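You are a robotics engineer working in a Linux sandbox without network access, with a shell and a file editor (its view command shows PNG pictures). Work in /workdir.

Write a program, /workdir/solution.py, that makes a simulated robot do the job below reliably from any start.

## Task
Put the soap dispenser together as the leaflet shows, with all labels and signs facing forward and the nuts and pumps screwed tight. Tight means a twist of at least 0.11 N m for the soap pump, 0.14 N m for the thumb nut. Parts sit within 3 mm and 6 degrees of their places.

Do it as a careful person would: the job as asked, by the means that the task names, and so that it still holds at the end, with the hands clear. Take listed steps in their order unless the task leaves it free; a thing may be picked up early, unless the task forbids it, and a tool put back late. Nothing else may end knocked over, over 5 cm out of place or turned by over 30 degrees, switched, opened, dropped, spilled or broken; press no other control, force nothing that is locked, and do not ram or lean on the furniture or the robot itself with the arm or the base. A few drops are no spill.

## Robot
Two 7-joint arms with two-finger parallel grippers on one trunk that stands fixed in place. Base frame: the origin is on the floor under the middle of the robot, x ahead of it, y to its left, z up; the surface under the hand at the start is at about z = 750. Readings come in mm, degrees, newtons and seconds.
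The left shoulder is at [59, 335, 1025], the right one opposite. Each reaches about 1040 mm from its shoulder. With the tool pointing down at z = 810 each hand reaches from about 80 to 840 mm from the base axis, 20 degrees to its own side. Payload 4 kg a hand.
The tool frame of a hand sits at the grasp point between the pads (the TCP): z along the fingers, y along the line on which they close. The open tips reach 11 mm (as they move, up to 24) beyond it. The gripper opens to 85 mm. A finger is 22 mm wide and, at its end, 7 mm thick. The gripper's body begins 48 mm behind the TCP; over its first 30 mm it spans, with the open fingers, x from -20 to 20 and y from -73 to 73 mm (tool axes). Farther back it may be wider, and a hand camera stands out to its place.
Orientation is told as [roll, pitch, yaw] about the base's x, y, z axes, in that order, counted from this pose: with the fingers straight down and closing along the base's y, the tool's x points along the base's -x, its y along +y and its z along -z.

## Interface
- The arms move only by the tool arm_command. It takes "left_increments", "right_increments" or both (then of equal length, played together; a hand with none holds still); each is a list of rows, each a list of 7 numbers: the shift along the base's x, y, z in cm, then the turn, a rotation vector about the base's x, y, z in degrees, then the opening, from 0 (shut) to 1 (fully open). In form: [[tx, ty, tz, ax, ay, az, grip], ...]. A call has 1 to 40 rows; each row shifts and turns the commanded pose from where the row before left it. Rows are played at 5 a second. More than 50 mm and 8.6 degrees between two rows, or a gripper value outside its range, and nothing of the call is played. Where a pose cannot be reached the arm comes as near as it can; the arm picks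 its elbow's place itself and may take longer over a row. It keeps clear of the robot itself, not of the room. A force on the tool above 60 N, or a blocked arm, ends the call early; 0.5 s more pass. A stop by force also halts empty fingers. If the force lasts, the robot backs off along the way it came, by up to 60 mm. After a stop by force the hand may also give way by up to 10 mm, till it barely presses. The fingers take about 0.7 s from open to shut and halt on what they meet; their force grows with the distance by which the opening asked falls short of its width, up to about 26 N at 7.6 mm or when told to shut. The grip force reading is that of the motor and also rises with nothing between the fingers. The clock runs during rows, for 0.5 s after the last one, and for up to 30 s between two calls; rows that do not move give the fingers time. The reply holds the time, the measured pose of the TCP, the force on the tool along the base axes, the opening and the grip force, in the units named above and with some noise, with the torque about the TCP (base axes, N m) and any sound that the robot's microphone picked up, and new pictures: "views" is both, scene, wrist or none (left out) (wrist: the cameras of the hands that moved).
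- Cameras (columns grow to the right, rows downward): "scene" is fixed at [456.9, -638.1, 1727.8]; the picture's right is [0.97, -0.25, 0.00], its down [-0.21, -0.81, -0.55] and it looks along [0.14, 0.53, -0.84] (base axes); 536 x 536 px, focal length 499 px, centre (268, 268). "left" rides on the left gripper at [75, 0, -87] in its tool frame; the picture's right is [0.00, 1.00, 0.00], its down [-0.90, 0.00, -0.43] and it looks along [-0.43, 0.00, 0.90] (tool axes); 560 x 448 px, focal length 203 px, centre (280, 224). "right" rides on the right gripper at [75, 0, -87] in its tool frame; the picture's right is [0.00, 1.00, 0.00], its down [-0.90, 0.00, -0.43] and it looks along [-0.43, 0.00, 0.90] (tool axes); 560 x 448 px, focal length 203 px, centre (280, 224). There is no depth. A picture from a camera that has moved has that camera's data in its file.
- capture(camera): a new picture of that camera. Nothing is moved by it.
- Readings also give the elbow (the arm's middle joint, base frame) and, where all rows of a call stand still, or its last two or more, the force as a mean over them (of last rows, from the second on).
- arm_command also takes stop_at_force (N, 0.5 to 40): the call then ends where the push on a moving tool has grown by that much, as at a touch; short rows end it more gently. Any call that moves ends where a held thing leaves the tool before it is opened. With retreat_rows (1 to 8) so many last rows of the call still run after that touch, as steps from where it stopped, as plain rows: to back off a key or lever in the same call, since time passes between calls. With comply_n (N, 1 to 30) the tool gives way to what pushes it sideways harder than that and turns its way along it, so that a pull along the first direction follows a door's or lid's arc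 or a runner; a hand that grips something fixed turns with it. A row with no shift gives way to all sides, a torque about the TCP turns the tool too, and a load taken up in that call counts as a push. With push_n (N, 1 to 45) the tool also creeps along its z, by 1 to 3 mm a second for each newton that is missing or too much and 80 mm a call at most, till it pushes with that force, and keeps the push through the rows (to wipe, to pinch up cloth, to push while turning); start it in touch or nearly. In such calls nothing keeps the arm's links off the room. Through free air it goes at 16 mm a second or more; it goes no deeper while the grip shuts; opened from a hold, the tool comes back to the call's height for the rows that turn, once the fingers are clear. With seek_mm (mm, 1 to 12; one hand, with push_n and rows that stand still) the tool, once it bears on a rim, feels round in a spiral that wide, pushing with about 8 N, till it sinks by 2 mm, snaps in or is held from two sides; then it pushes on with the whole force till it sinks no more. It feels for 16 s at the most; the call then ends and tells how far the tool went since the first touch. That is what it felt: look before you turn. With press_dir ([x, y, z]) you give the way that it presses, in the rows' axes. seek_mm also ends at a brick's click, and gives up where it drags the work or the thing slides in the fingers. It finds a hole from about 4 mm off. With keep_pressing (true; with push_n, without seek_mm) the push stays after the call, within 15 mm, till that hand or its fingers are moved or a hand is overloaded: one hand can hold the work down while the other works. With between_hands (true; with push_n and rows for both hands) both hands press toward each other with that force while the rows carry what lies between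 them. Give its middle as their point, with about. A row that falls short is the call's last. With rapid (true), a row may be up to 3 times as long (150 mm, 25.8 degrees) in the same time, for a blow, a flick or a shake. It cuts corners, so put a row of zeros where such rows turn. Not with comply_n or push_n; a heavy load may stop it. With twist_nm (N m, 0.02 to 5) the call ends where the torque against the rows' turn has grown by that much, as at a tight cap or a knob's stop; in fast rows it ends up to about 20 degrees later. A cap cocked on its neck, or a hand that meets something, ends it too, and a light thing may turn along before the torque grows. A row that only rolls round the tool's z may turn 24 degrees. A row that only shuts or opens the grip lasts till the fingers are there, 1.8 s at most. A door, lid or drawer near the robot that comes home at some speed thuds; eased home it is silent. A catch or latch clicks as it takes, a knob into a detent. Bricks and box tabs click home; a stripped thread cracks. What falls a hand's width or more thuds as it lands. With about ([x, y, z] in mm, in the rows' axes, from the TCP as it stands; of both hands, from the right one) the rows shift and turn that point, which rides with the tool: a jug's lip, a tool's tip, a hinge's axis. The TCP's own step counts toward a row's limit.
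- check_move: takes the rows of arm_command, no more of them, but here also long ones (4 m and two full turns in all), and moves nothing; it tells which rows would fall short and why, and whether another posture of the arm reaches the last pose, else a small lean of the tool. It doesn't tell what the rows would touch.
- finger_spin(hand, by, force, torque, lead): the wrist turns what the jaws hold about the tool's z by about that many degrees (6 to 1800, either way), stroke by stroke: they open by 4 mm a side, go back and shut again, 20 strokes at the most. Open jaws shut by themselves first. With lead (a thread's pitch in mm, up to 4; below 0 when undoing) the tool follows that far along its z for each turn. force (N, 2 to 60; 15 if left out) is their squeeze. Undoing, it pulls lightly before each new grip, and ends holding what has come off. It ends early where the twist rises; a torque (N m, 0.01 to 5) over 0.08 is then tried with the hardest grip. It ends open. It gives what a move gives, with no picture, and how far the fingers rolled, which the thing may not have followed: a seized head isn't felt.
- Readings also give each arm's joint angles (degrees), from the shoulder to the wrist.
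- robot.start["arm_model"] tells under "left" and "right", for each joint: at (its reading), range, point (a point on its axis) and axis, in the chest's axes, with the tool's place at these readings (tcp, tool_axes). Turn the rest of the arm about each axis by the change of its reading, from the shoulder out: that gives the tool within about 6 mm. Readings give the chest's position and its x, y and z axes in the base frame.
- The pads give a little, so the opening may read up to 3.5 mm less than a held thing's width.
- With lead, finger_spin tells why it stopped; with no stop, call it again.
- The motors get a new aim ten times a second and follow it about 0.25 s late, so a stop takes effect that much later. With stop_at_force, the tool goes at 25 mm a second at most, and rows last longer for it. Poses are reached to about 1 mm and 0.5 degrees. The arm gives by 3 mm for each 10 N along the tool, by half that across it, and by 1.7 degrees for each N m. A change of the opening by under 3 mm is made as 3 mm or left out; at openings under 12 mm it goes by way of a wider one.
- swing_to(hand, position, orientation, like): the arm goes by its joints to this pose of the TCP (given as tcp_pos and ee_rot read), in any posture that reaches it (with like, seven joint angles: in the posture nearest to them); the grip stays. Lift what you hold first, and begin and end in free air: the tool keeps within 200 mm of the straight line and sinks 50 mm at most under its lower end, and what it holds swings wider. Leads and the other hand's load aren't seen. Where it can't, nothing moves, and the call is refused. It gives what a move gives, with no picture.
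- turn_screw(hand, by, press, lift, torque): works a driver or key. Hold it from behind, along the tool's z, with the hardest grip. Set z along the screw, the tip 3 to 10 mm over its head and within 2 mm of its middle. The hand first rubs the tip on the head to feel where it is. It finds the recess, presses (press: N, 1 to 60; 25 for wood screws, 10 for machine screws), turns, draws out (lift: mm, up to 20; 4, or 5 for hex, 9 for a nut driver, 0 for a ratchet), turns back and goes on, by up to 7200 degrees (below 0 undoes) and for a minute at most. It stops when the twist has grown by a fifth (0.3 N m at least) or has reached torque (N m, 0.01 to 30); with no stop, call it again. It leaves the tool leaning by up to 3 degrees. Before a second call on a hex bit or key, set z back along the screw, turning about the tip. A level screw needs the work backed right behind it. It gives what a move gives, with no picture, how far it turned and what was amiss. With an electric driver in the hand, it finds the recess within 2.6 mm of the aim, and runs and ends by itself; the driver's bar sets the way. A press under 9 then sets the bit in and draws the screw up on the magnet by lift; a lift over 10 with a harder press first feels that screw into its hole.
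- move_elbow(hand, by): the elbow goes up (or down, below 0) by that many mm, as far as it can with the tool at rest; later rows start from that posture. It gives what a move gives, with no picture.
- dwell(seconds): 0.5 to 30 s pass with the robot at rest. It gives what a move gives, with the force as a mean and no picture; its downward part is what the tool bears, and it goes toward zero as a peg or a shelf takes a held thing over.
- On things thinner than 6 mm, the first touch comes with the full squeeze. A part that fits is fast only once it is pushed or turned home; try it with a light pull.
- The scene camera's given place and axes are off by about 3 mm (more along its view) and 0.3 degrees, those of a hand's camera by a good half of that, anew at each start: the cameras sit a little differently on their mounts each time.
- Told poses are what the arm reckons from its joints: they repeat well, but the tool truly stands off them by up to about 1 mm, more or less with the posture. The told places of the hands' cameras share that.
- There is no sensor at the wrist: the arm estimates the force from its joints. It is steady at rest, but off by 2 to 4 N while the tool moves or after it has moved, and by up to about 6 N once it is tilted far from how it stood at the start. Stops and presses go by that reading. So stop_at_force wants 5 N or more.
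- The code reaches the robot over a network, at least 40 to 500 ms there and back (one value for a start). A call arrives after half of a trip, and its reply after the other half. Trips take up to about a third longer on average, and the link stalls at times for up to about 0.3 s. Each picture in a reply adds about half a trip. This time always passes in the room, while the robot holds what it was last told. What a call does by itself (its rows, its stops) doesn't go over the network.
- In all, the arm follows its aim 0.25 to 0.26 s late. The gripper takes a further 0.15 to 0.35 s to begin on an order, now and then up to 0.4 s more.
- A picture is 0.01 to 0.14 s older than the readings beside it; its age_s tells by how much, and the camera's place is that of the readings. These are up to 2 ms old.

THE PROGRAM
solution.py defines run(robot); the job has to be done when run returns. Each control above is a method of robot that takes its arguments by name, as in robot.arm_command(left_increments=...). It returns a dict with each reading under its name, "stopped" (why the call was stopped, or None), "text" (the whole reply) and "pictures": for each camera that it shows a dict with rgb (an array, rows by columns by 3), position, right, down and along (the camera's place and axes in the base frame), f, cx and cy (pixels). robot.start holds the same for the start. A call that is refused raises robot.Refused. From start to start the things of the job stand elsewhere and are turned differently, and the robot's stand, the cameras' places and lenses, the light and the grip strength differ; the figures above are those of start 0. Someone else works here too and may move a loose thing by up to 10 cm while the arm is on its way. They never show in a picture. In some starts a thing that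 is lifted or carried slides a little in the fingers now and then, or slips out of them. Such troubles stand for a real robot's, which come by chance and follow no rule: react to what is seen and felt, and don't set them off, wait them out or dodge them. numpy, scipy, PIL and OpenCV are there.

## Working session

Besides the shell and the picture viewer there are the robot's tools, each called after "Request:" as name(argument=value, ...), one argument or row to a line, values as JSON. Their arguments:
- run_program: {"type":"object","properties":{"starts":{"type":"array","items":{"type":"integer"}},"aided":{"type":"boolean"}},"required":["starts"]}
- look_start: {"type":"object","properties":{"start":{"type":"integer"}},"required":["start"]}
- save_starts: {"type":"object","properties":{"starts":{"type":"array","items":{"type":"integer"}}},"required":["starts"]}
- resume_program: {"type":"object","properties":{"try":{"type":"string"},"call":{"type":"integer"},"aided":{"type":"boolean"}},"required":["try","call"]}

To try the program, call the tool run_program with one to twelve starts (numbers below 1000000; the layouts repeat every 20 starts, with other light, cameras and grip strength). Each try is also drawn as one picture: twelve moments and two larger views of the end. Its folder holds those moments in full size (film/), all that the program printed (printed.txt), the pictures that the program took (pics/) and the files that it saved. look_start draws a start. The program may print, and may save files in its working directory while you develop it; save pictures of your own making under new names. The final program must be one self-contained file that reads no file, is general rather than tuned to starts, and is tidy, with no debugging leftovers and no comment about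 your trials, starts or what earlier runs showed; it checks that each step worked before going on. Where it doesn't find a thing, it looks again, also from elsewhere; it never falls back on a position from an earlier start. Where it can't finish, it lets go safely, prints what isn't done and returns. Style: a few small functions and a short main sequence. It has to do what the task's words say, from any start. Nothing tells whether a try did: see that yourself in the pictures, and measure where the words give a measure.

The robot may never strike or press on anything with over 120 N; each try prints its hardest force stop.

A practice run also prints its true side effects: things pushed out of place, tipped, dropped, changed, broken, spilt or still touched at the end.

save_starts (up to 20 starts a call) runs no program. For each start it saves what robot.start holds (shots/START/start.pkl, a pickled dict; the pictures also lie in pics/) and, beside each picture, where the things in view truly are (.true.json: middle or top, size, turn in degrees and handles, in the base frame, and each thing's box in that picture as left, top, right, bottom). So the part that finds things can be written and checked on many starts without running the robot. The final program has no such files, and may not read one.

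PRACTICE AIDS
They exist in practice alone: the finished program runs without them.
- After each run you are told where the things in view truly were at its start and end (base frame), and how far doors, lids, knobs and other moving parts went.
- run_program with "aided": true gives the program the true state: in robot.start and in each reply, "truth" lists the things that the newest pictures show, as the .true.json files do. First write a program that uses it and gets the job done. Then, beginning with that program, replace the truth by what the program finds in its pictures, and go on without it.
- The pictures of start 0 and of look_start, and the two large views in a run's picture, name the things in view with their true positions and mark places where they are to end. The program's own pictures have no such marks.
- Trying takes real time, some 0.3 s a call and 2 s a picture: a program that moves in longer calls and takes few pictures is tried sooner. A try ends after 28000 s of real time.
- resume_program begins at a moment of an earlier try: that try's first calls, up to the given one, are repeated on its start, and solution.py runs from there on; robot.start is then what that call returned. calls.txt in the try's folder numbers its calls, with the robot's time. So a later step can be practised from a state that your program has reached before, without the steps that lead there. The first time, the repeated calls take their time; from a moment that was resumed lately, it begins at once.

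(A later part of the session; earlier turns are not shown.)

View /workdir/runs/021_start9/film.png

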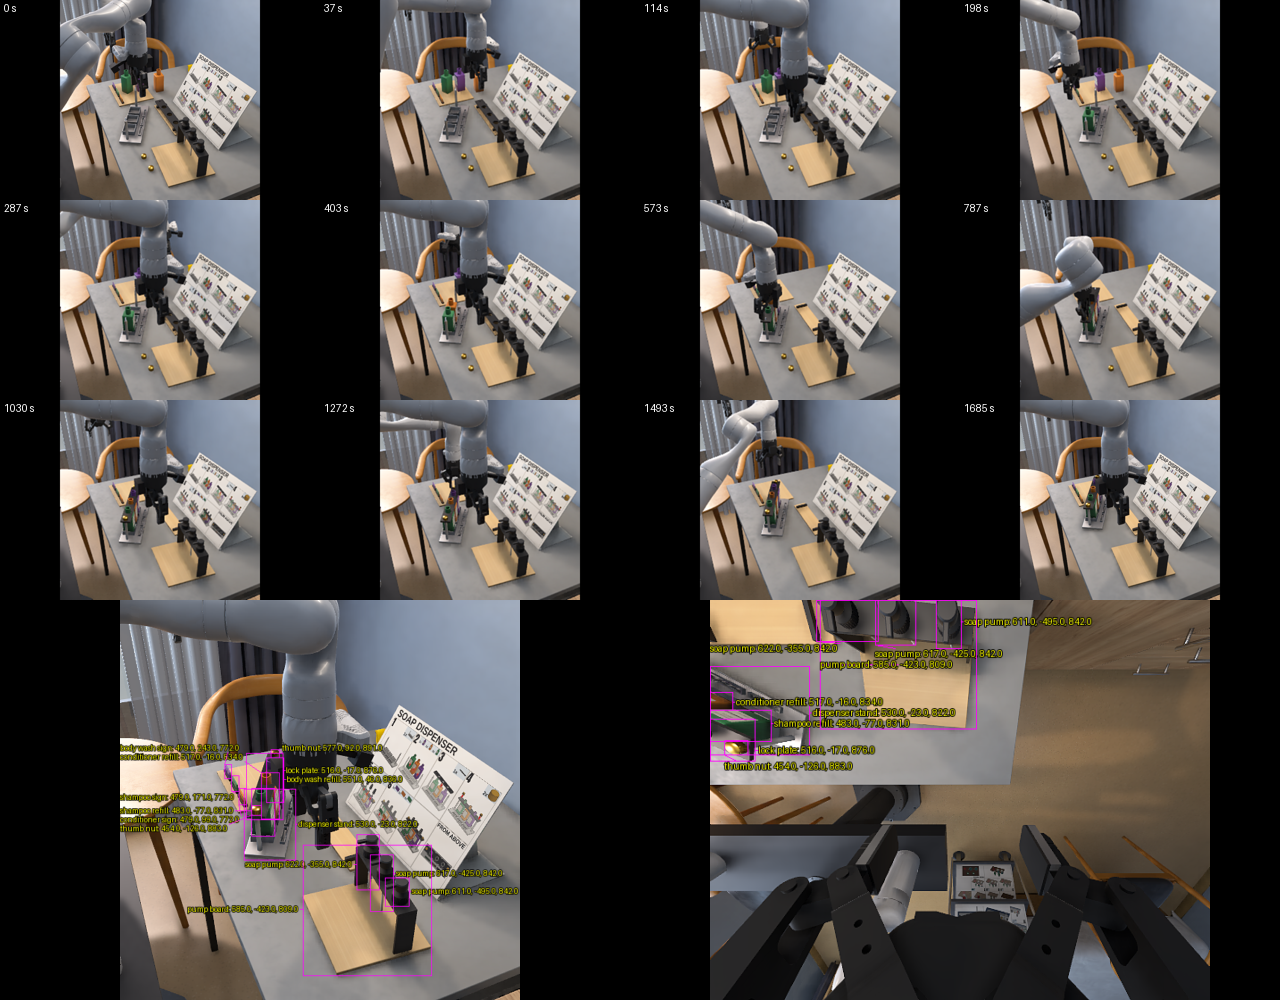

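```bash
cd /workdir && cat build.sh && wc -l src/* && cat src/a_geometry* src/b_shapes* src/c_sight*
```

```text
#!/bin/bash
cd /workdir; cat src/[a-h]_*.py > solution.py
for f in "$@"; do cat dev/$f.py >> solution.py; done
python3 -m py_compile solution.py && rm -rf __pycache__; wc -l solution.py
  158 src/a_geometry.py
   74 src/b_shapes.py
  139 src/c_sight.py
   79 src/d_find.py
  157 src/e_things.py
  161 src/f_arm.py
  194 src/g_bench.py
  144 src/h_job.py
 1106 total
"""Assembles the soap dispenser. Lengths are in mm, angles in degrees, poses are 4 x 4 matrices."""
from collections import namedtuple
from functools import cached_property, lru_cache, partial
from itertools import product

import cv2
import numpy as np
from numpy.linalg import inv, norm
from scipy.ndimage import gaussian_filter
from scipy.spatial.transform import Rotation

TABLE = 750
UP = np.array([0.0, 0.0, 1.0])


class Trouble(Exception):
    """A step did not work out."""


# ---------------------------------------------------------------- geometry

def frame(shift=(0, 0, 0), turn=(0, 0, 0)):
    pose = np.eye(4)
    pose[:3, :3] = Rotation.from_rotvec(turn, degrees=True).as_matrix()
    pose[:3, 3] = shift
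    return pose


def apply(pose, points):
    return np.asarray(points, float) @ pose[:3, :3].T + pose[:3, 3]


def moved(pose, shift=(0, 0, 0), turn=(0, 0, 0)):
    """The pose shifted, and turned about its own origin, in the base's axes."""
    return frame(pose[:3, 3] + shift, turn) @ frame(-pose[:3, 3]) @ pose


def between(start, end):
    """The shift and the turn that take one pose to another."""
    return end[:3, 3] - start[:3, 3], Rotation.from_matrix(end[:3, :3] @ start[:3, :3].T).as_rotvec(degrees=True)


def spin(angle):
    return frame(turn=(0, 0, angle))


def lifted(pose, height):
    return frame(height * UP) @ pose


def apart(one, other, point=(0, 0, 0)):
    """How far a point lies apart in two poses, and by what angle they differ."""
    return norm(apply(one, point) - apply(other, point)), norm(between(one, other)[1])


def unit(vectors):
    return vectors / np.maximum(norm(vectors, axis=-1, keepdims=True), 1e-9)


def wrap(angle):
    return (angle + 180) % 360 - 180


def steps(low, high, step):
    return np.linspace(low, high, int(abs(high - low) / step + 0.99) + 1)


def grid(*axes):
    return np.stack(np.meshgrid(*axes, indexing="ij"), -1).reshape(-1, len(axes))


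def best(options):
    return max(options, key=lambda option: option[0], default=(0, None))


def shuffled(values):
    return np.random.default_rng(0).permutation(values)


class Shape:
    """Solids, which block sight and fingers, and the edges that show in a picture."""

    def __init__(self):
        self.boxes, self.rods = np.zeros((0, 6)), np.zeros((0, 5))
        self.edges, self.cloud = np.zeros((0, 10)), np.zeros((0, 3))

    def edge(self, points, along, fillet, outward):
        """A rounded edge is listed once for each side on which it can be the outline."""
        for radius in {fillet, -fillet}:
            columns = np.broadcast_arrays(points, along, outward)
            self.edges = np.r_[self.edges, np.column_stack([*columns, np.full(len(points), radius)])]

    def line(self, start, end, fillet=0, outward=(0, 0, 0)):
        span = np.subtract(end, start)
        count = int(norm(span) / 3) + 1
        self.edge(start + np.outer(np.arange(count) + 0.5, span / count), unit(span), fillet, outward)

    def ring(self, x, y, z, radius, fillet=0):
        angles = steps(0, 2 * np.pi, min(0.5, 2.5 / radius))[1:]
        out = np.c_[np.cos(angles), np.sin(angles), 0 * angles]
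        self.edge((x, y, z - fillet) + out * (radius - fillet), np.cross(UP, out), fillet, unit(out + UP) * (fillet > 0))

    def socket(self, x, y, low, high, half_x, half_y, chamfer):
        """Four walls round an opening with a lead-in."""
        for z, out in ((low, 0), (high - 1.5 * chamfer, 0), (high, chamfer), (high, 3.5), (low, 3.5)):
            for k, u, v in ((k, half_x + out, half_y + out) for k in (-1, 1)):
                self.line((x - u + 1, y + k * v, z), (x + u - 1, y + k * v, z))
                self.line((x + k * u, y - v + 1, z), (x + k * u, y + v - 1, z))
        for k in (-1, 1):
            self.box(x + k * (half_x + 2.3), y, low - 2, high, 1.2, half_y + 3.5, drawn=False)
            self.box(x, y + k * (half_y + 2.3), low - 2, high, half_x + 3.5, 1.2, drawn=False)

    def box(self, x, y, low, high, half_x, half_y, fillet=0, drawn=True):
        middle, half = np.array([x, y, (low + high) / 2]), np.array([half_x, half_y, (high - low) / 2])
        self.boxes = np.r_[self.boxes, [[*middle, *(half - 0.3 * fillet)]]]
        points = grid(*(steps(-h, h, 5) for h in half))
        self.cloud = np.r_[self.cloud, middle + points[(abs(points) > half - 0.01).any(1)]]
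        for axis, u, v in product(range(3 * drawn), (-1, 1), (-1, 1)):
            out, span = np.roll([0, u, v], axis), np.eye(3)[axis] * (half - fillet - 0.5)
            corner = middle + out * (half - fillet)
            self.line(corner - span, corner + span, fillet, unit(out) * (fillet > 0))

    def rod(self, x, y, low, high, radius, fillet=0, rims=True):
        self.rods = np.r_[self.rods, [[x, y, (low + high) / 2, radius - 0.3 * fillet, (high - low) / 2 - 0.3 * fillet]]]
        r, angle, z = grid(steps(radius, radius / 3, 5), steps(0, 6.2, min(1, 3 / radius)), steps(low, high, 4)).T
        self.cloud = np.r_[self.cloud, np.c_[x + r * np.cos(angle), y + r * np.sin(angle), z]]
        self.line((x, y, low + 0.5), (x, y, high - 0.5 - fillet), radius)
        if rims:
            self.ring(x, y, low, radius)
            self.ring(x, y, high, radius, fillet)

    def distance(self, points):
        """How far each point lies outside the solids; below zero inside them."""
        boxes = (abs(points[:, None] - self.boxes[:, :3]) - self.boxes[:, 3:]).max(2)
        sides = norm(points[:, None, :2] - self.rods[:, :2], axis=2) - self.rods[:, 3]
        return np.c_[boxes, np.maximum(sides, abs(points[:, 2:] - self.rods[:, 2]) - self.rods[:, 4])].min(1)

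    def outline(self, eye):
        """Points on the edges that face an eye, and the edges' directions there."""
        points, along, outward, radius = np.split(self.edges, [3, 6, 9], 1)
        normal = unit(np.cross(along, points - eye)) * np.sign(radius)
        points = points + normal * abs(radius)
        shown = (normal * outward).sum(1) >= 0.69 * norm(outward, axis=1)
        shown[shown] = ~self.hides(eye, points[shown], -0.3)
        return points[shown], along[shown]

    def hides(self, eye, points, margin):
        """Which points lie behind a solid, grown by the margin, as seen from an eye."""
        rays = (points - eye + 1e-6)[:, None]
        middle, half = (self.boxes[:, :3] - eye) / rays, (self.boxes[:, 3:] + margin) / abs(rays)
        enter, leave = (middle - half).max(2), (middle + half).min(2)
        hidden = ((enter < leave) & (enter < 1) & (leave > 0)).any(1)
        axis, flat = self.rods[:, :2] - eye[:2], (rays[..., :2] ** 2).sum(2)
        middle = rays[:, 0, :2] @ axis.T / flat
        half = np.sqrt(np.maximum(middle ** 2 - ((axis ** 2).sum(1) - (self.rods[:, 3] + margin) ** 2) / flat, 0))
        level, thick = (self.rods[:, 2] - eye[2]) / rays[..., 2], (self.rods[:, 4] + margin) / abs(rays[..., 2])
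        enter, leave = np.maximum(middle - half, level - thick), np.minimum(middle + half, level + thick)
        return hidden | ((enter < leave) & (enter < 1) & (leave > 0)).any(1)


# ---------------------------------------------------------------- the things (origin below, front along -y)

STAND, BOTTLE, PLATE, NUT, PUMP, SIGN, BOARD, RACK, REST, LEAFLET = (Shape() for _ in range(10))


def draw_things():
    STAND.box(0, 0, 0, 11.6, 144.1, 49.3, drawn=False)
    BOTTLE.box(0, 0, 0, 105, 24, 24, 4)
    BOTTLE.rod(0, 0, 105, 135, 12)
    BOTTLE.ring(0, 0, 135, 9.8)
    PLATE.box(0, 0, 0, 8, 140, 22)
    NUT.rod(0, 0, 0, 13.4, 11.1, 2)
    PUMP.rod(0, 0, 0, 18, 16.2, 1.3)
    PUMP.rod(0, 0, 18, 28, 4.5, rims=False)
    PUMP.rod(0, 0, 28, 45.8, 12, 0.5)
    PUMP.box(0, -21.5, 38, 43.3, 3.8, 9.5)
    PUMP.rod(0, 0, -98, 0, 2.5)
    SIGN.box(0, 0, 0, 27.8, 25.8, 2)
    BOARD.box(0, 0, 0, 8, 114.3, 99.3, 1)
    RACK.box(0, 0, 0, 8, 109.3, 99.3, 1)
    RACK.box(0, 40, 110, 118, 105, 20)
    REST.box(0, 0, 0, 8, 129.3, 32, 1)
    for k in (-1, 0, 1):
        STAND.socket(70 * k, 16, 12, 34, 24.6, 24.6, 2)
        STAND.socket(70 * k, -35, 12, 20, 26.6, 2.6, 1.5)
        BOARD.socket(72 * k, -75, 8, 16, 26.6, 2.6, 1.5)
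        PLATE.ring(70 * k, 0, 8, 13.5)
    for k in (-1, 1):
        STAND.line((-142, 49.3 * k, 11.6), (142, 49.3 * k, 11.6))
        STAND.line((144.1 * k, -47, 11.6), (144.1 * k, 47, 11.6))
        STAND.rod(125 * k, 16, 12, 118, 6)
        STAND.rod(125 * k, 16, 118, 135, 3)
        PLATE.ring(125 * k, 0, 8, 3.8)
        RACK.box(102.3 * k, 40, 8, 110, 2.7, 20)
        REST.box(100 * k, 0, 8, 20, 5, 30, drawn=False)
    for x in (-210, -101, 0, 101, 210):
        LEAFLET.line((x, -96.2, 5), (x, -27, 125))
    for z in (5, 125):
        LEAFLET.line((-210, 0.577 * z - 99, z), (210, 0.577 * z - 99, z))
    for z in range(0, 260, 20):
        LEAFLET.box(0, 0.577 * z - 81, z, z + 20, 209, 5, drawn=False)


draw_things()


def finger_tip(gap):
    """How far the finger tips reach beyond the tool's origin."""
    return np.sqrt(57.5 ** 2 - (gap / 2 - 5.7) ** 2) - 33


@lru_cache(maxsize=None)
def hand_shape(gap, whole=False):
    """The gripper with the edges of its pads; the whole one also has its camera and the wrist."""
    hand, tip = Shape(), finger_tip(gap)
    hand.box(0, 0, -112, -48, 22, 45, drawn=False)
    for k in (-1, 1):
        y = k * gap / 2
        hand.box(0, y + 3.7 * k, tip - 37.2, tip - 0.5, 10.5, 3.3, drawn=False)
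        hand.box(0, y + 10.5 * k, tip - 46, tip - 7, 9, 4, drawn=False)
        hand.box(0, y + 17 * k, tip - 68, tip - 40, 15, 15, drawn=False)
        hand.box(0, y / 2 + 33 * k, tip - 96, tip - 48, 21, gap / 8 + 22, drawn=False)
        hand.line((-7, y, tip + 0.1), (7, y, tip + 0.1))
        hand.line((11, y + 2 * k, tip - 37.5), (11, y + 5.5 * k, tip - 37.5))
        for x, out in ((-11, 0), (11, 1.45), (11, 6.5)):
            hand.line((x, y + out * k, tip - 32), (x, y + out * k, tip - 4))
    if whole:
        hand.rod(0, 0, -150, -97, 39)
        hand.rod(0, 0, -350, -150, 48)
        hand.box(24, 0, -120, -79, 80, 20, drawn=False)
        hand.box(55, 0, -165, -120, 30, 46, drawn=False)
    return hand


# ---------------------------------------------------------------- seeing

MOUNT = frame((75, 0, -87)) @ spin(90) @ frame(turn=(-25.45, 0, 0))
CORNER, CELLS = np.array([160, -620]), (200, 310)


class View:
    """One picture of a hand camera."""

    def __init__(self, arm, picture):
        self.arm, self.tool, self.fingers, self.load = arm, arm.tool, hand_shape(round(arm.gap, 1)), []
        self.focal, self.centre = picture["f"], np.array([picture["cx"], picture["cy"]]) - 0.5
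        self.rgb = picture["rgb"].astype(np.float32) / 255
        self.light = cv2.GaussianBlur(self.rgb ** 2.2, (0, 0), 0.5)

    @property
    def camera(self):
        return self.tool @ self.arm.mount

    @cached_property
    def clear(self):
        """The pixels that do not show the gripper."""
        rows, columns = self.rgb.shape[:2]
        rays = (grid(np.arange(2, rows, 4), np.arange(2, columns, 4))[:, ::-1] - self.centre) / self.focal
        hidden = self.fingers.hides(MOUNT[:3, 3], apply(MOUNT, 300 * np.c_[rays, np.ones(len(rays))]), 4)
        return cv2.resize(np.float32(~hidden).reshape(len(range(2, rows, 4)), -1), (columns, rows))

    @cached_property
    def hsv(self):
        """Hue, saturation and brightness, with the table taken as white."""
        return cv2.cvtColor(cv2.GaussianBlur(self.rgb, (0, 0), 0.6) / self.arm.white, cv2.COLOR_RGB2HSV)

    @lru_cache(maxsize=12)
    def tint(self, colour):
        """How well each pixel suits a colour, from 0 to 1."""
        low, high = np.float32(colour)
        return np.clip((np.minimum(self.hsv - low, high - self.hsv) / np.float32((4, 0.1, 0.1))).min(2) + 0.5, 0, 1)

    def from_above(self, image, z):
        """A map of the table, right for whatever lies at the given height."""
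        lens = np.array([[self.focal, 0, self.centre[0]], [0, self.focal, self.centre[1]], [0, 0, 1]])
        plane = np.array([[0, 2, CORNER[0] - 1], [2, 0, CORNER[1] - 1], [0, 0, z], [0, 0, 1]])
        return cv2.warpPerspective(image, lens @ inv(self.camera)[:3] @ plane, (2 * CELLS[1], 2 * CELLS[0]),
                                   flags=cv2.WARP_INVERSE_MAP | cv2.INTER_LINEAR)

    def pixels(self, points):
        local = apply(inv(self.camera), points)
        return self.centre + self.focal * local[..., :2] / np.maximum(local[..., 2:], 1)

    def sees(self, points, others, fingers=True):
        """Which points lie in the picture, clear of the fingers and of the other (shape, pose) pairs."""
        seen, eye = (abs(self.pixels(points) - self.centre) < self.centre - 4).all(1), self.camera[:3, 3]
        points = points + 2.5 * unit(eye - points)
        for shape, pose in [(self.fingers, self.tool)] * fingers + self.load + others:
            back = inv(pose)
            seen[seen] = ~shape.hides(apply(back, eye), apply(back, points[seen]), 0.8)
        return seen

    def probe(self, image, points, others):
        """The values of an image at those points that can be seen."""
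        column, row = np.round(self.pixels(points[self.sees(points, others)])).astype(int).T
        return image[row, column]

    def contour(self, shape, pose, others, fingers=True):
        """The visible edge points of a shape and the edges' directions, in the base frame."""
        points, along = shape.outline(apply(inv(pose), self.camera[:3, 3]))
        points, along = apply(pose, points), along @ pose[:3, :3].T
        seen = self.sees(points, others, fingers)
        return points[seen], along[seen]

    def match(self, points, along, reach):
        """For each edge point: how far off the picture's edge is (px), its weight, and px per mm of shift."""
        pixels = self.pixels(points)
        tangent = unit(self.pixels(points + 0.1 * along) - pixels)
        normal = tangent[:, ::-1] * (1, -1)
        offsets = np.arange(-reach - 1, reach + 1.1, 0.5)
        probes = pixels[:, None] + offsets[:, None] * normal[:, None]
        profile = sum(sample(self.light, probes + side * tangent[:, None], cv2.INTER_CUBIC) for side in (-1, 0, 1)) / 3
        slope = norm(profile[:, 2:] - profile[:, :-2], axis=2) / np.maximum(profile.mean((1, 2)), 0.004)[:, None] ** 0.77
        peaks = (slope[:, 1:-1] >= slope[:, 2:]) & (slope[:, 1:-1] >= slope[:, :-2])
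        merit = peaks * np.minimum(slope[:, 1:-1], 0.45) * np.exp(-1.4 * (offsets[2:-2] / reach) ** 2)
        best = merit.argmax(1)
        before, top, after = (slope[np.arange(len(best)), best + k] for k in range(3))
        miss = offsets[best + 2] + np.clip(0.25 * (before - after) / np.minimum(before - 2 * top + after, -1e-6), -0.5, 0.5)
        gain = np.stack([((self.pixels(points + 0.1 * axis) - pixels) * normal).sum(1) for axis in np.eye(3)], 1) * 10
        return miss, np.clip(top / 0.18 - 0.3, 0, 1) * (merit.max(1) > 0), gain


def sample(image, pixels, mode=cv2.INTER_LINEAR):
    return cv2.remap(image, pixels.astype(np.float32), None, mode)


def leverage(points, gain, pivot):
    """How the edge offsets change with a shift (mm) along and a turn (degrees) about the axes of a pivot."""
    return np.c_[gain @ pivot[:3, :3], np.radians(np.cross(points - pivot[:3, 3], gain) @ pivot[:3, :3])]


def solve(rows, miss, weight, reach, drift, sway):
    """One robust least-squares step, held back towards the first guess by its sway."""
    step = np.zeros(len(sway))
    for _ in range(5):
        weighted = rows.T * weight / (1 + (4 * (miss - rows @ step) / reach) ** 2)
        step = np.linalg.solve(weighted @ rows + np.diag(1 / np.square(sway)), weighted @ miss - drift / np.square(sway))
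    return step


def fit(shape, pose, views, others, pivot, sway):
    """Pulls a shape onto the pictures' edges. Returns the share of its edges that are met, and its pose."""
    drift = np.zeros(6)
    for reaches in (5, 4), (3, 2), (1.5, 1.5):
        contours, change = [(view, *view.contour(shape, pose, others)) for view in views], frame()
        for reach in reaches:
            found = [(apply(change, points), *view.match(apply(change, points), along, reach))
                     for view, points, along in contours if len(points) > 3]
            if not found:
                return 0, pose
            points, miss, weight, gain = map(np.concatenate, zip(*found))
            step = solve(leverage(points, gain, pivot), miss, weight, reach, drift, sway)
            motion = pivot @ frame(step[:3], step[3:]) @ inv(pivot)
            pose, change, drift = motion @ pose, motion @ change, drift + step
    return (weight * np.exp(-miss ** 2)).sum() / (len(miss) + 5), pose


def calibrate(arm, stand, views, others):
    """Finds how a camera sits on its hand, from its own finger pads and from the stand."""
    drift, sway = np.zeros(12), [2, 2, 2, 0.25, 0.25, 0.25, 9, 9, 2, 0.05, 0.05, 9]
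    for reach in (6, 5, 4, 3, 2, 2, 1.5, 1.5, 1.5):
        found = []
        for view, is_stand in product(views, (False, True)):
            body = (stand.shape, stand.pose, others) if is_stand else (view.fingers, view.tool, [])
            points, along = view.contour(*body, fingers=is_stand)
            miss, weight, gain = view.match(points, along, reach)
            found.append((np.c_[-leverage(points, gain, view.camera),
                                leverage(points, gain, stand.pose) * is_stand], miss, weight))
        step = solve(*map(np.concatenate, zip(*found)), reach, drift, sway)
        arm.mount = arm.mount @ frame(step[:3], step[3:6])
        stand.pose, drift = stand.pose @ frame(step[6:9], step[9:]), drift + step
```

```bash
cd /workdir && cat src/d_find* src/e_things*
```

```text
# ---------------------------------------------------------------- finding

def evidence(views, colour, z):
    """A map in 4 mm cells of what the views agree on at one height: a colour, or else edges as complex squares."""
    total, count = 0, 0.7
    for view in views:
        layer = view.from_above(view.tint(colour) if colour else np.log(view.light[..., 1] + 0.01), z)
        if not colour:
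            across, along = np.gradient(layer)
            layer = (across + 1j * along) ** 2 / (across ** 2 + along ** 2 + 0.004)
        clear = cv2.erode(view.from_above(view.clear, z), np.ones((3, 3))) > 0.99
        total, count = total + clear * layer, count + np.float32(clear)
    return np.pad(gaussian_filter(total / count, 1.2 if colour else 1.6).reshape(CELLS[0], 2, -1, 2).mean((1, 3)), 64)


def template(thing, rest):
    """What a resting thing should show, as (point, colour, weight): its edges, its colour inside and none around."""
    points, along = thing.shape.outline(apply(inv(rest), (0, -50, 500)))
    points, heading = apply(rest, points), along @ rest[:3, :3].T @ (1, -1j, 0)
    spread = shuffled(np.unique(np.c_[points // 5, abs(heading.real) > 0.7], axis=0, return_index=True)[1])
    chosen = np.r_[spread[abs(heading[spread].real) > 0.7][:80], spread[abs(heading[spread].imag) > 0.45][:60]]
    terms = [(points[k], None, -(heading[k] / abs(heading[k])) ** 2 / len(chosen)) for k in chosen]
    if thing.colour:
        for points, weight in (thing.core, 1), (thing.halo, -1.15):
            points = [point for point in apply(rest, points) if point[2] > 0]
            terms += [(point, thing.colour, weight / len(points)) for point in points]
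    return terms


def sweep(thing, rest, yaws, views):
    """Tries a resting thing all over the table and yields its likeliest poses."""
    scores, layer = np.zeros((len(yaws), *CELLS), np.float32), lru_cache(None)(partial(evidence, views))
    for point, colour, weight in template(thing, rest):
        for score, turn in zip(scores, np.exp(1j * np.radians(yaws))):
            cell = complex(*point[:2]) * turn / 4 + 64 + 64j
            window = layer(colour, TABLE + round(point[2] / 6) * 6)[round(cell.real):, round(cell.imag):]
            score += (window[:CELLS[0], :CELLS[1]] * (weight if colour else complex(weight / turn ** 2))).real
    for _ in range(thing.tries):
        k, i, j = np.unravel_index(scores.argmax(), scores.shape)
        yield frame((*(CORNER + (4 * i, 4 * j)), TABLE)) @ spin(yaws[k]) @ rest
        scores[abs(wrap(np.array(yaws) - yaws[k])) < 25, max(i - 4, 0):i + 5, max(j - 4, 0):j + 5] = -np.inf


def contrast(part, pose, views, others):
    """How much more of its colour shows on a part than on the bare table around it."""
    inside, outside, core = [[0]], [[0] * 20], apply(pose, part.core)
    for view in views:
        eye = view.camera[:3, 3]
        rays = apply(pose, part.halo) - eye
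        behind = eye + rays * (TABLE - eye[2]) / np.minimum(rays[:, 2:], -1)
        inside.append(view.probe(view.tint(part.colour), core, others))
        outside.append(view.probe(view.tint(part.colour), behind, [*others, (part.shape, pose)]))
    return np.concatenate(inside).mean() - np.concatenate(outside).mean()


def judge(thing, guess, views, others):
    """Fits a thing near a guess, tilted only if that suits clearly better. Returns the quality and the pose."""
    pivot = frame(apply(guess, thing.middle))
    share, pose = fit(thing.shape, guess, views, others, pivot, (6, 6, 2 if thing.loose else 0.001, 0.001, 0.001, 6))
    if thing.loose:
        more, tilted = fit(thing.shape, pose, views, others, pivot, (3, 3, 2, 9, 9, 6))
        share, pose = (more, tilted) if more > share + 0.07 else (share, pose)
        core = apply(pose, thing.core)
        share *= all((shape.distance(apply(inv(at), core)) < 0).mean() < 0.25 for shape, at in others)
    return share * (np.clip(contrast(thing, pose, views, others) / 0.6, 0, 1) if thing.colour else 1), pose


def marking(part, pose, views, others):
    """From -1 to 1, whether a part's label, text or hole shows where it should; 0 if that side is out of sight."""
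    votes, weights, others = [0], [0.3], [*others, (part.shape, pose)]
    for view in views:
        sight = apply(inv(pose), view.camera[:3, 3]) - part.mark.mean(0)
        mark, plain = (view.probe(view.rgb, apply(pose, points), others).min(1) for points in (part.mark, part.plain))
        if min(len(mark), len(plain)) > 3:
            votes.append(np.clip(np.log((mark.mean() + 0.02) / (np.median(plain) + 0.02)) / part.boldness - 1, -1, 1))
            weights.append(max(sight @ part.facing / norm(sight) - 0.2, 0) * (300 / norm(sight)) ** 2)
    return np.average(votes, weights=weights)


# ---------------------------------------------------------------- the parts

GREEN = ((88, 0.22, 0.15), (168, 2, 9))
ORANGE = ((12, 0.47, 0.3), (35, 2, 9))
PURPLE = ((252, 0.2, 0.15), (340, 2, 9))
GOLD = ((36, 0.44, 0.2), (62, 2, 9))
BLACK = ((-9, -1, -1), (369, 0.35, 0.6))

Grip = namedtuple("Grip", "pose width opening cost")


class Target(namedtuple("Target", "base place cost")):
    @property
    def pose(self):
        return self.base.pose @ self.place


def grips(middle, depth, width, slack, yaws, tilts=(0,), cost=0):
    """Poses of the tool on a part, its finger tips reaching by a depth beyond a middle point."""
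    return [Grip(frame(middle) @ spin(yaw) @ frame(turn=(0, 180 + tilt, 0)) @ frame((0, 0, depth - finger_tip(width))),
                 width, width + slack, cost + abs(tilt) / 20) for yaw in yaws for tilt in tilts]


def slants(*angles):
    return [*angles, *(-angle for angle in angles)]


class Thing:
    """Something on the table. It may ride on a base, and then moves with it."""
    loose, middle, tries, rests = False, (0, 0, 0), 2, [(frame(), range(0, 360, 3))]

    def __init__(self, name, shape, colour=None):
        self.name, self.shape, self.colour, self.pose, self.base = name, shape, colour, None, None

    def expected(self):
        return [] if self.pose is None else [self.pose]


class Part(Thing):
    """A part: its place on the stand, how deep it slides in, and how high it rests there until it is screwed down."""
    loose, tries, label, turns, thread, holders = True, 4, (0, 0), [0], 0, []
    mark, plain, facing, boldness = np.zeros((1, 3)), np.zeros((1, 3)), (0, 0, 1), 1
    play, sidestep = (2, 0.3, 1, 0.5, 3, 0.5), 0

    def __init__(self, name, colour, stand, place, store):
        super().__init__(name, self.shape, colour)
        self.stand, self.place, self.store, self.origin = stand, frame(place), store, None
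        self.stop, self.tightened = None, False
        points = shuffled(grid(*map(steps, self.shape.cloud.min(0) - 12, self.shape.cloud.max(0) + 12, [2] * 3)))
        distance, bare = self.shape.distance(points), (points[:, 2] < self.label[0]) | (points[:, 2] > self.label[1])
        self.core, self.halo = points[bare & (abs(distance + 2) < 1.5)][:60], points[abs(distance - 9) < 3][:90]

    def expected(self):
        holders = [self.store.pose @ holder for holder in self.holders if self.store.pose is not None]
        own = [self.stand.pose @ lifted(self.place, z) for z in {0, self.thread} if self.origin is not None]
        return super().expected() or holders + own

    def offset(self):
        """How far the part is shifted and turned from its place, in the stand's axes."""
        return between(self.place, inv(self.stand.pose) @ self.pose)

    def in_place(self):
        """Whether the part sits in its place, screwed down or not."""
        shift, turn = self.offset()
        yaw = 0 if self.thread else min(abs(wrap(turn[2] - allowed)) for allowed in self.turns)
        return norm(shift[:2]) < 2.5 and -2.5 < shift[2] < self.thread + 2.5 and self.pose[2, 2] > 0.995 and yaw < 20

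    def lookalikes(self, pose):
        """The poses that are easily mistaken for one another."""
        return [pose]

    def spots(self):
        """Where the part can be put down on its store in order to be taken anew."""
        return [holder @ spin(turn) for holder in self.holders for turn in (0, 180)]

    def targets(self):
        places = [Target(self.stand, lifted(self.place, self.thread) @ spin(turn), 0) for turn in self.turns]
        return places + [Target(self.store, spot, 20) for spot in self.spots()
                         if self.store.pose is not None and max(apart(self.store.pose @ spot, self.pose)) > 15]


class Bottle(Part):
    shape, middle, depth, label = BOTTLE, (0, 0, 67), 22, (36, 96)
    rests = [(frame((0, 0, 4)), range(0, 90, 10)), (frame((0, 52, 27), (90, 0, 0)), range(0, 360, 10))]
    grips = (grips((0, 0, 120), 11, 24, 16, range(0, 360, 15))
             + grips((0, 0, 82), 12, 48, 12, range(0, 360, 90), slants(30, 45, 60, 75, 90), 2))
    mark, plain = (grid(steps(-15, 15, 5), [-24], zs) for zs in ((50, 58, 66, 74, 82), (30, 34, 97)))
    facing, boldness, play = (0, -1, 0), 0.25, (2, 0.3, 1, 0.5, 3, 3)

    def lookalikes(self, pose):
        return [pose @ spin(angle) for angle in range(0, 360, 90)]

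    def spots(self):
        return [frame((x, y, 8)) @ spin(yaw) for x, y, yaw in product((-75, 0, 75), (-25, 55), range(0, 360, 45))]


class Plate(Part):
    shape, middle, depth, turns = PLATE, (0, 0, 4), 29, [0, 180]
    sidestep = 95
    rests = [(frame((0, 0, z)), range(0, 180, 3)) for z in (20, 3)]
    grips = grips((0, 0, 4), 5, 44, 14, (0, 180))


class Nut(Part):
    shape, middle, depth, turns = NUT, (0, 0, 7), 1, range(0, 360, 45)
    thread, lead, sweep, overhang, excess, doubt = 6.5, 1, 230, 0, 400, 500
    tries, rests = 6, [(frame((0, 0, 4)), [0])]
    grips = (grips((0, 0, 7), 4.5, 22, 12, range(0, 360, 15))
             + grips((0, 0, 8), 1, 22, 12, range(0, 360, 15), slants(15, 30))
             + grips((0, 0, 9), 0, 22, 12, range(0, 360, 15), slants(45, 60)))
    mark, plain = grid((-1, 0, 1), (-1, 0, 1), [0]), grid((-5, 5), (-5, -3, 3, 5), [0])
    facing, boldness = (0, 0, -1), -0.2

    def lookalikes(self, pose):
        turns = [frame(), frame(turn=(180, 0, 0))] + [spin(yaw) @ frame(turn=(86, 0, 0)) for yaw in range(0, 360, 30)]
        return [pose] + [frame(apply(pose, self.middle)) @ turn @ frame(np.negative(self.middle)) for turn in turns]

    def angle_left(self):
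        return 360 * self.offset()[0][2] / self.lead

    def spots(self):
        return [frame((x, -65, 8)) @ spin(yaw) for x, yaw in product((-70, 0, 70), self.turns)]

    def targets(self):
        return [target for target in super().targets() if target.cost or self.pose[2, 2] > 0.98]


class Pump(Part):
    shape, middle, depth, holders = PUMP, (0, 0, 20), 101, [frame((x, 40, 118)) for x in (-70, 0, 70)]
    thread, lead, sweep, overhang, excess, doubt = 6, 3, 180, 55, 35, 15
    rests = [(frame((0, 0, 16), (0, 98 * k, 0)), range(0, 360, 10)) for k in (-1, 1)]
    grips = (grips((0, 0, 9), 7, 32, 14, (90, 270))
             + grips((0, 0, 9), 7, 32, 14, (60, 75, 105, 120, 240, 255, 285, 300), cost=1)
             + grips((0, 0, 10), 3, 32, 14, range(0, 360, 15), slants(30, 45, 60), 2))
    play = (2, 0.3, 1, 0.5, 3, 3)

    def lookalikes(self, pose):
        return [pose @ spin(angle) for angle in range(0, 360, 20)]

    def angle_left(self):
        """The thread has whole turns, so the height tells how many are left and the spout tells the rest."""
        shift, turn = self.offset()
        rest = 0 if self.stop is None else turn[2] - self.stop
        return rest + 360 * round(shift[2] / self.lead - rest / 360)


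class Sign(Part):
    shape, middle, depth, holders = SIGN, (0, 0, 14), 8, [frame((x, -75, 8)) for x in (-72, 0, 72)]
    rests = [(frame((0, 14, 5), (90, 0, 0)), range(0, 180, 10))]
    grips = grips((0, 0, 18), 4, 52, 6, (90, 270), [0, *slants(20, 25, 30, 45, 60)])
    mark, plain = (grid(steps(-16, 16, 2), [-2], zs) for zs in ((12, 14, 16), (25,)))
    facing, boldness = (0, -1, 0), 0.2

    def lookalikes(self, pose):
        return [pose, pose @ spin(180)]
```

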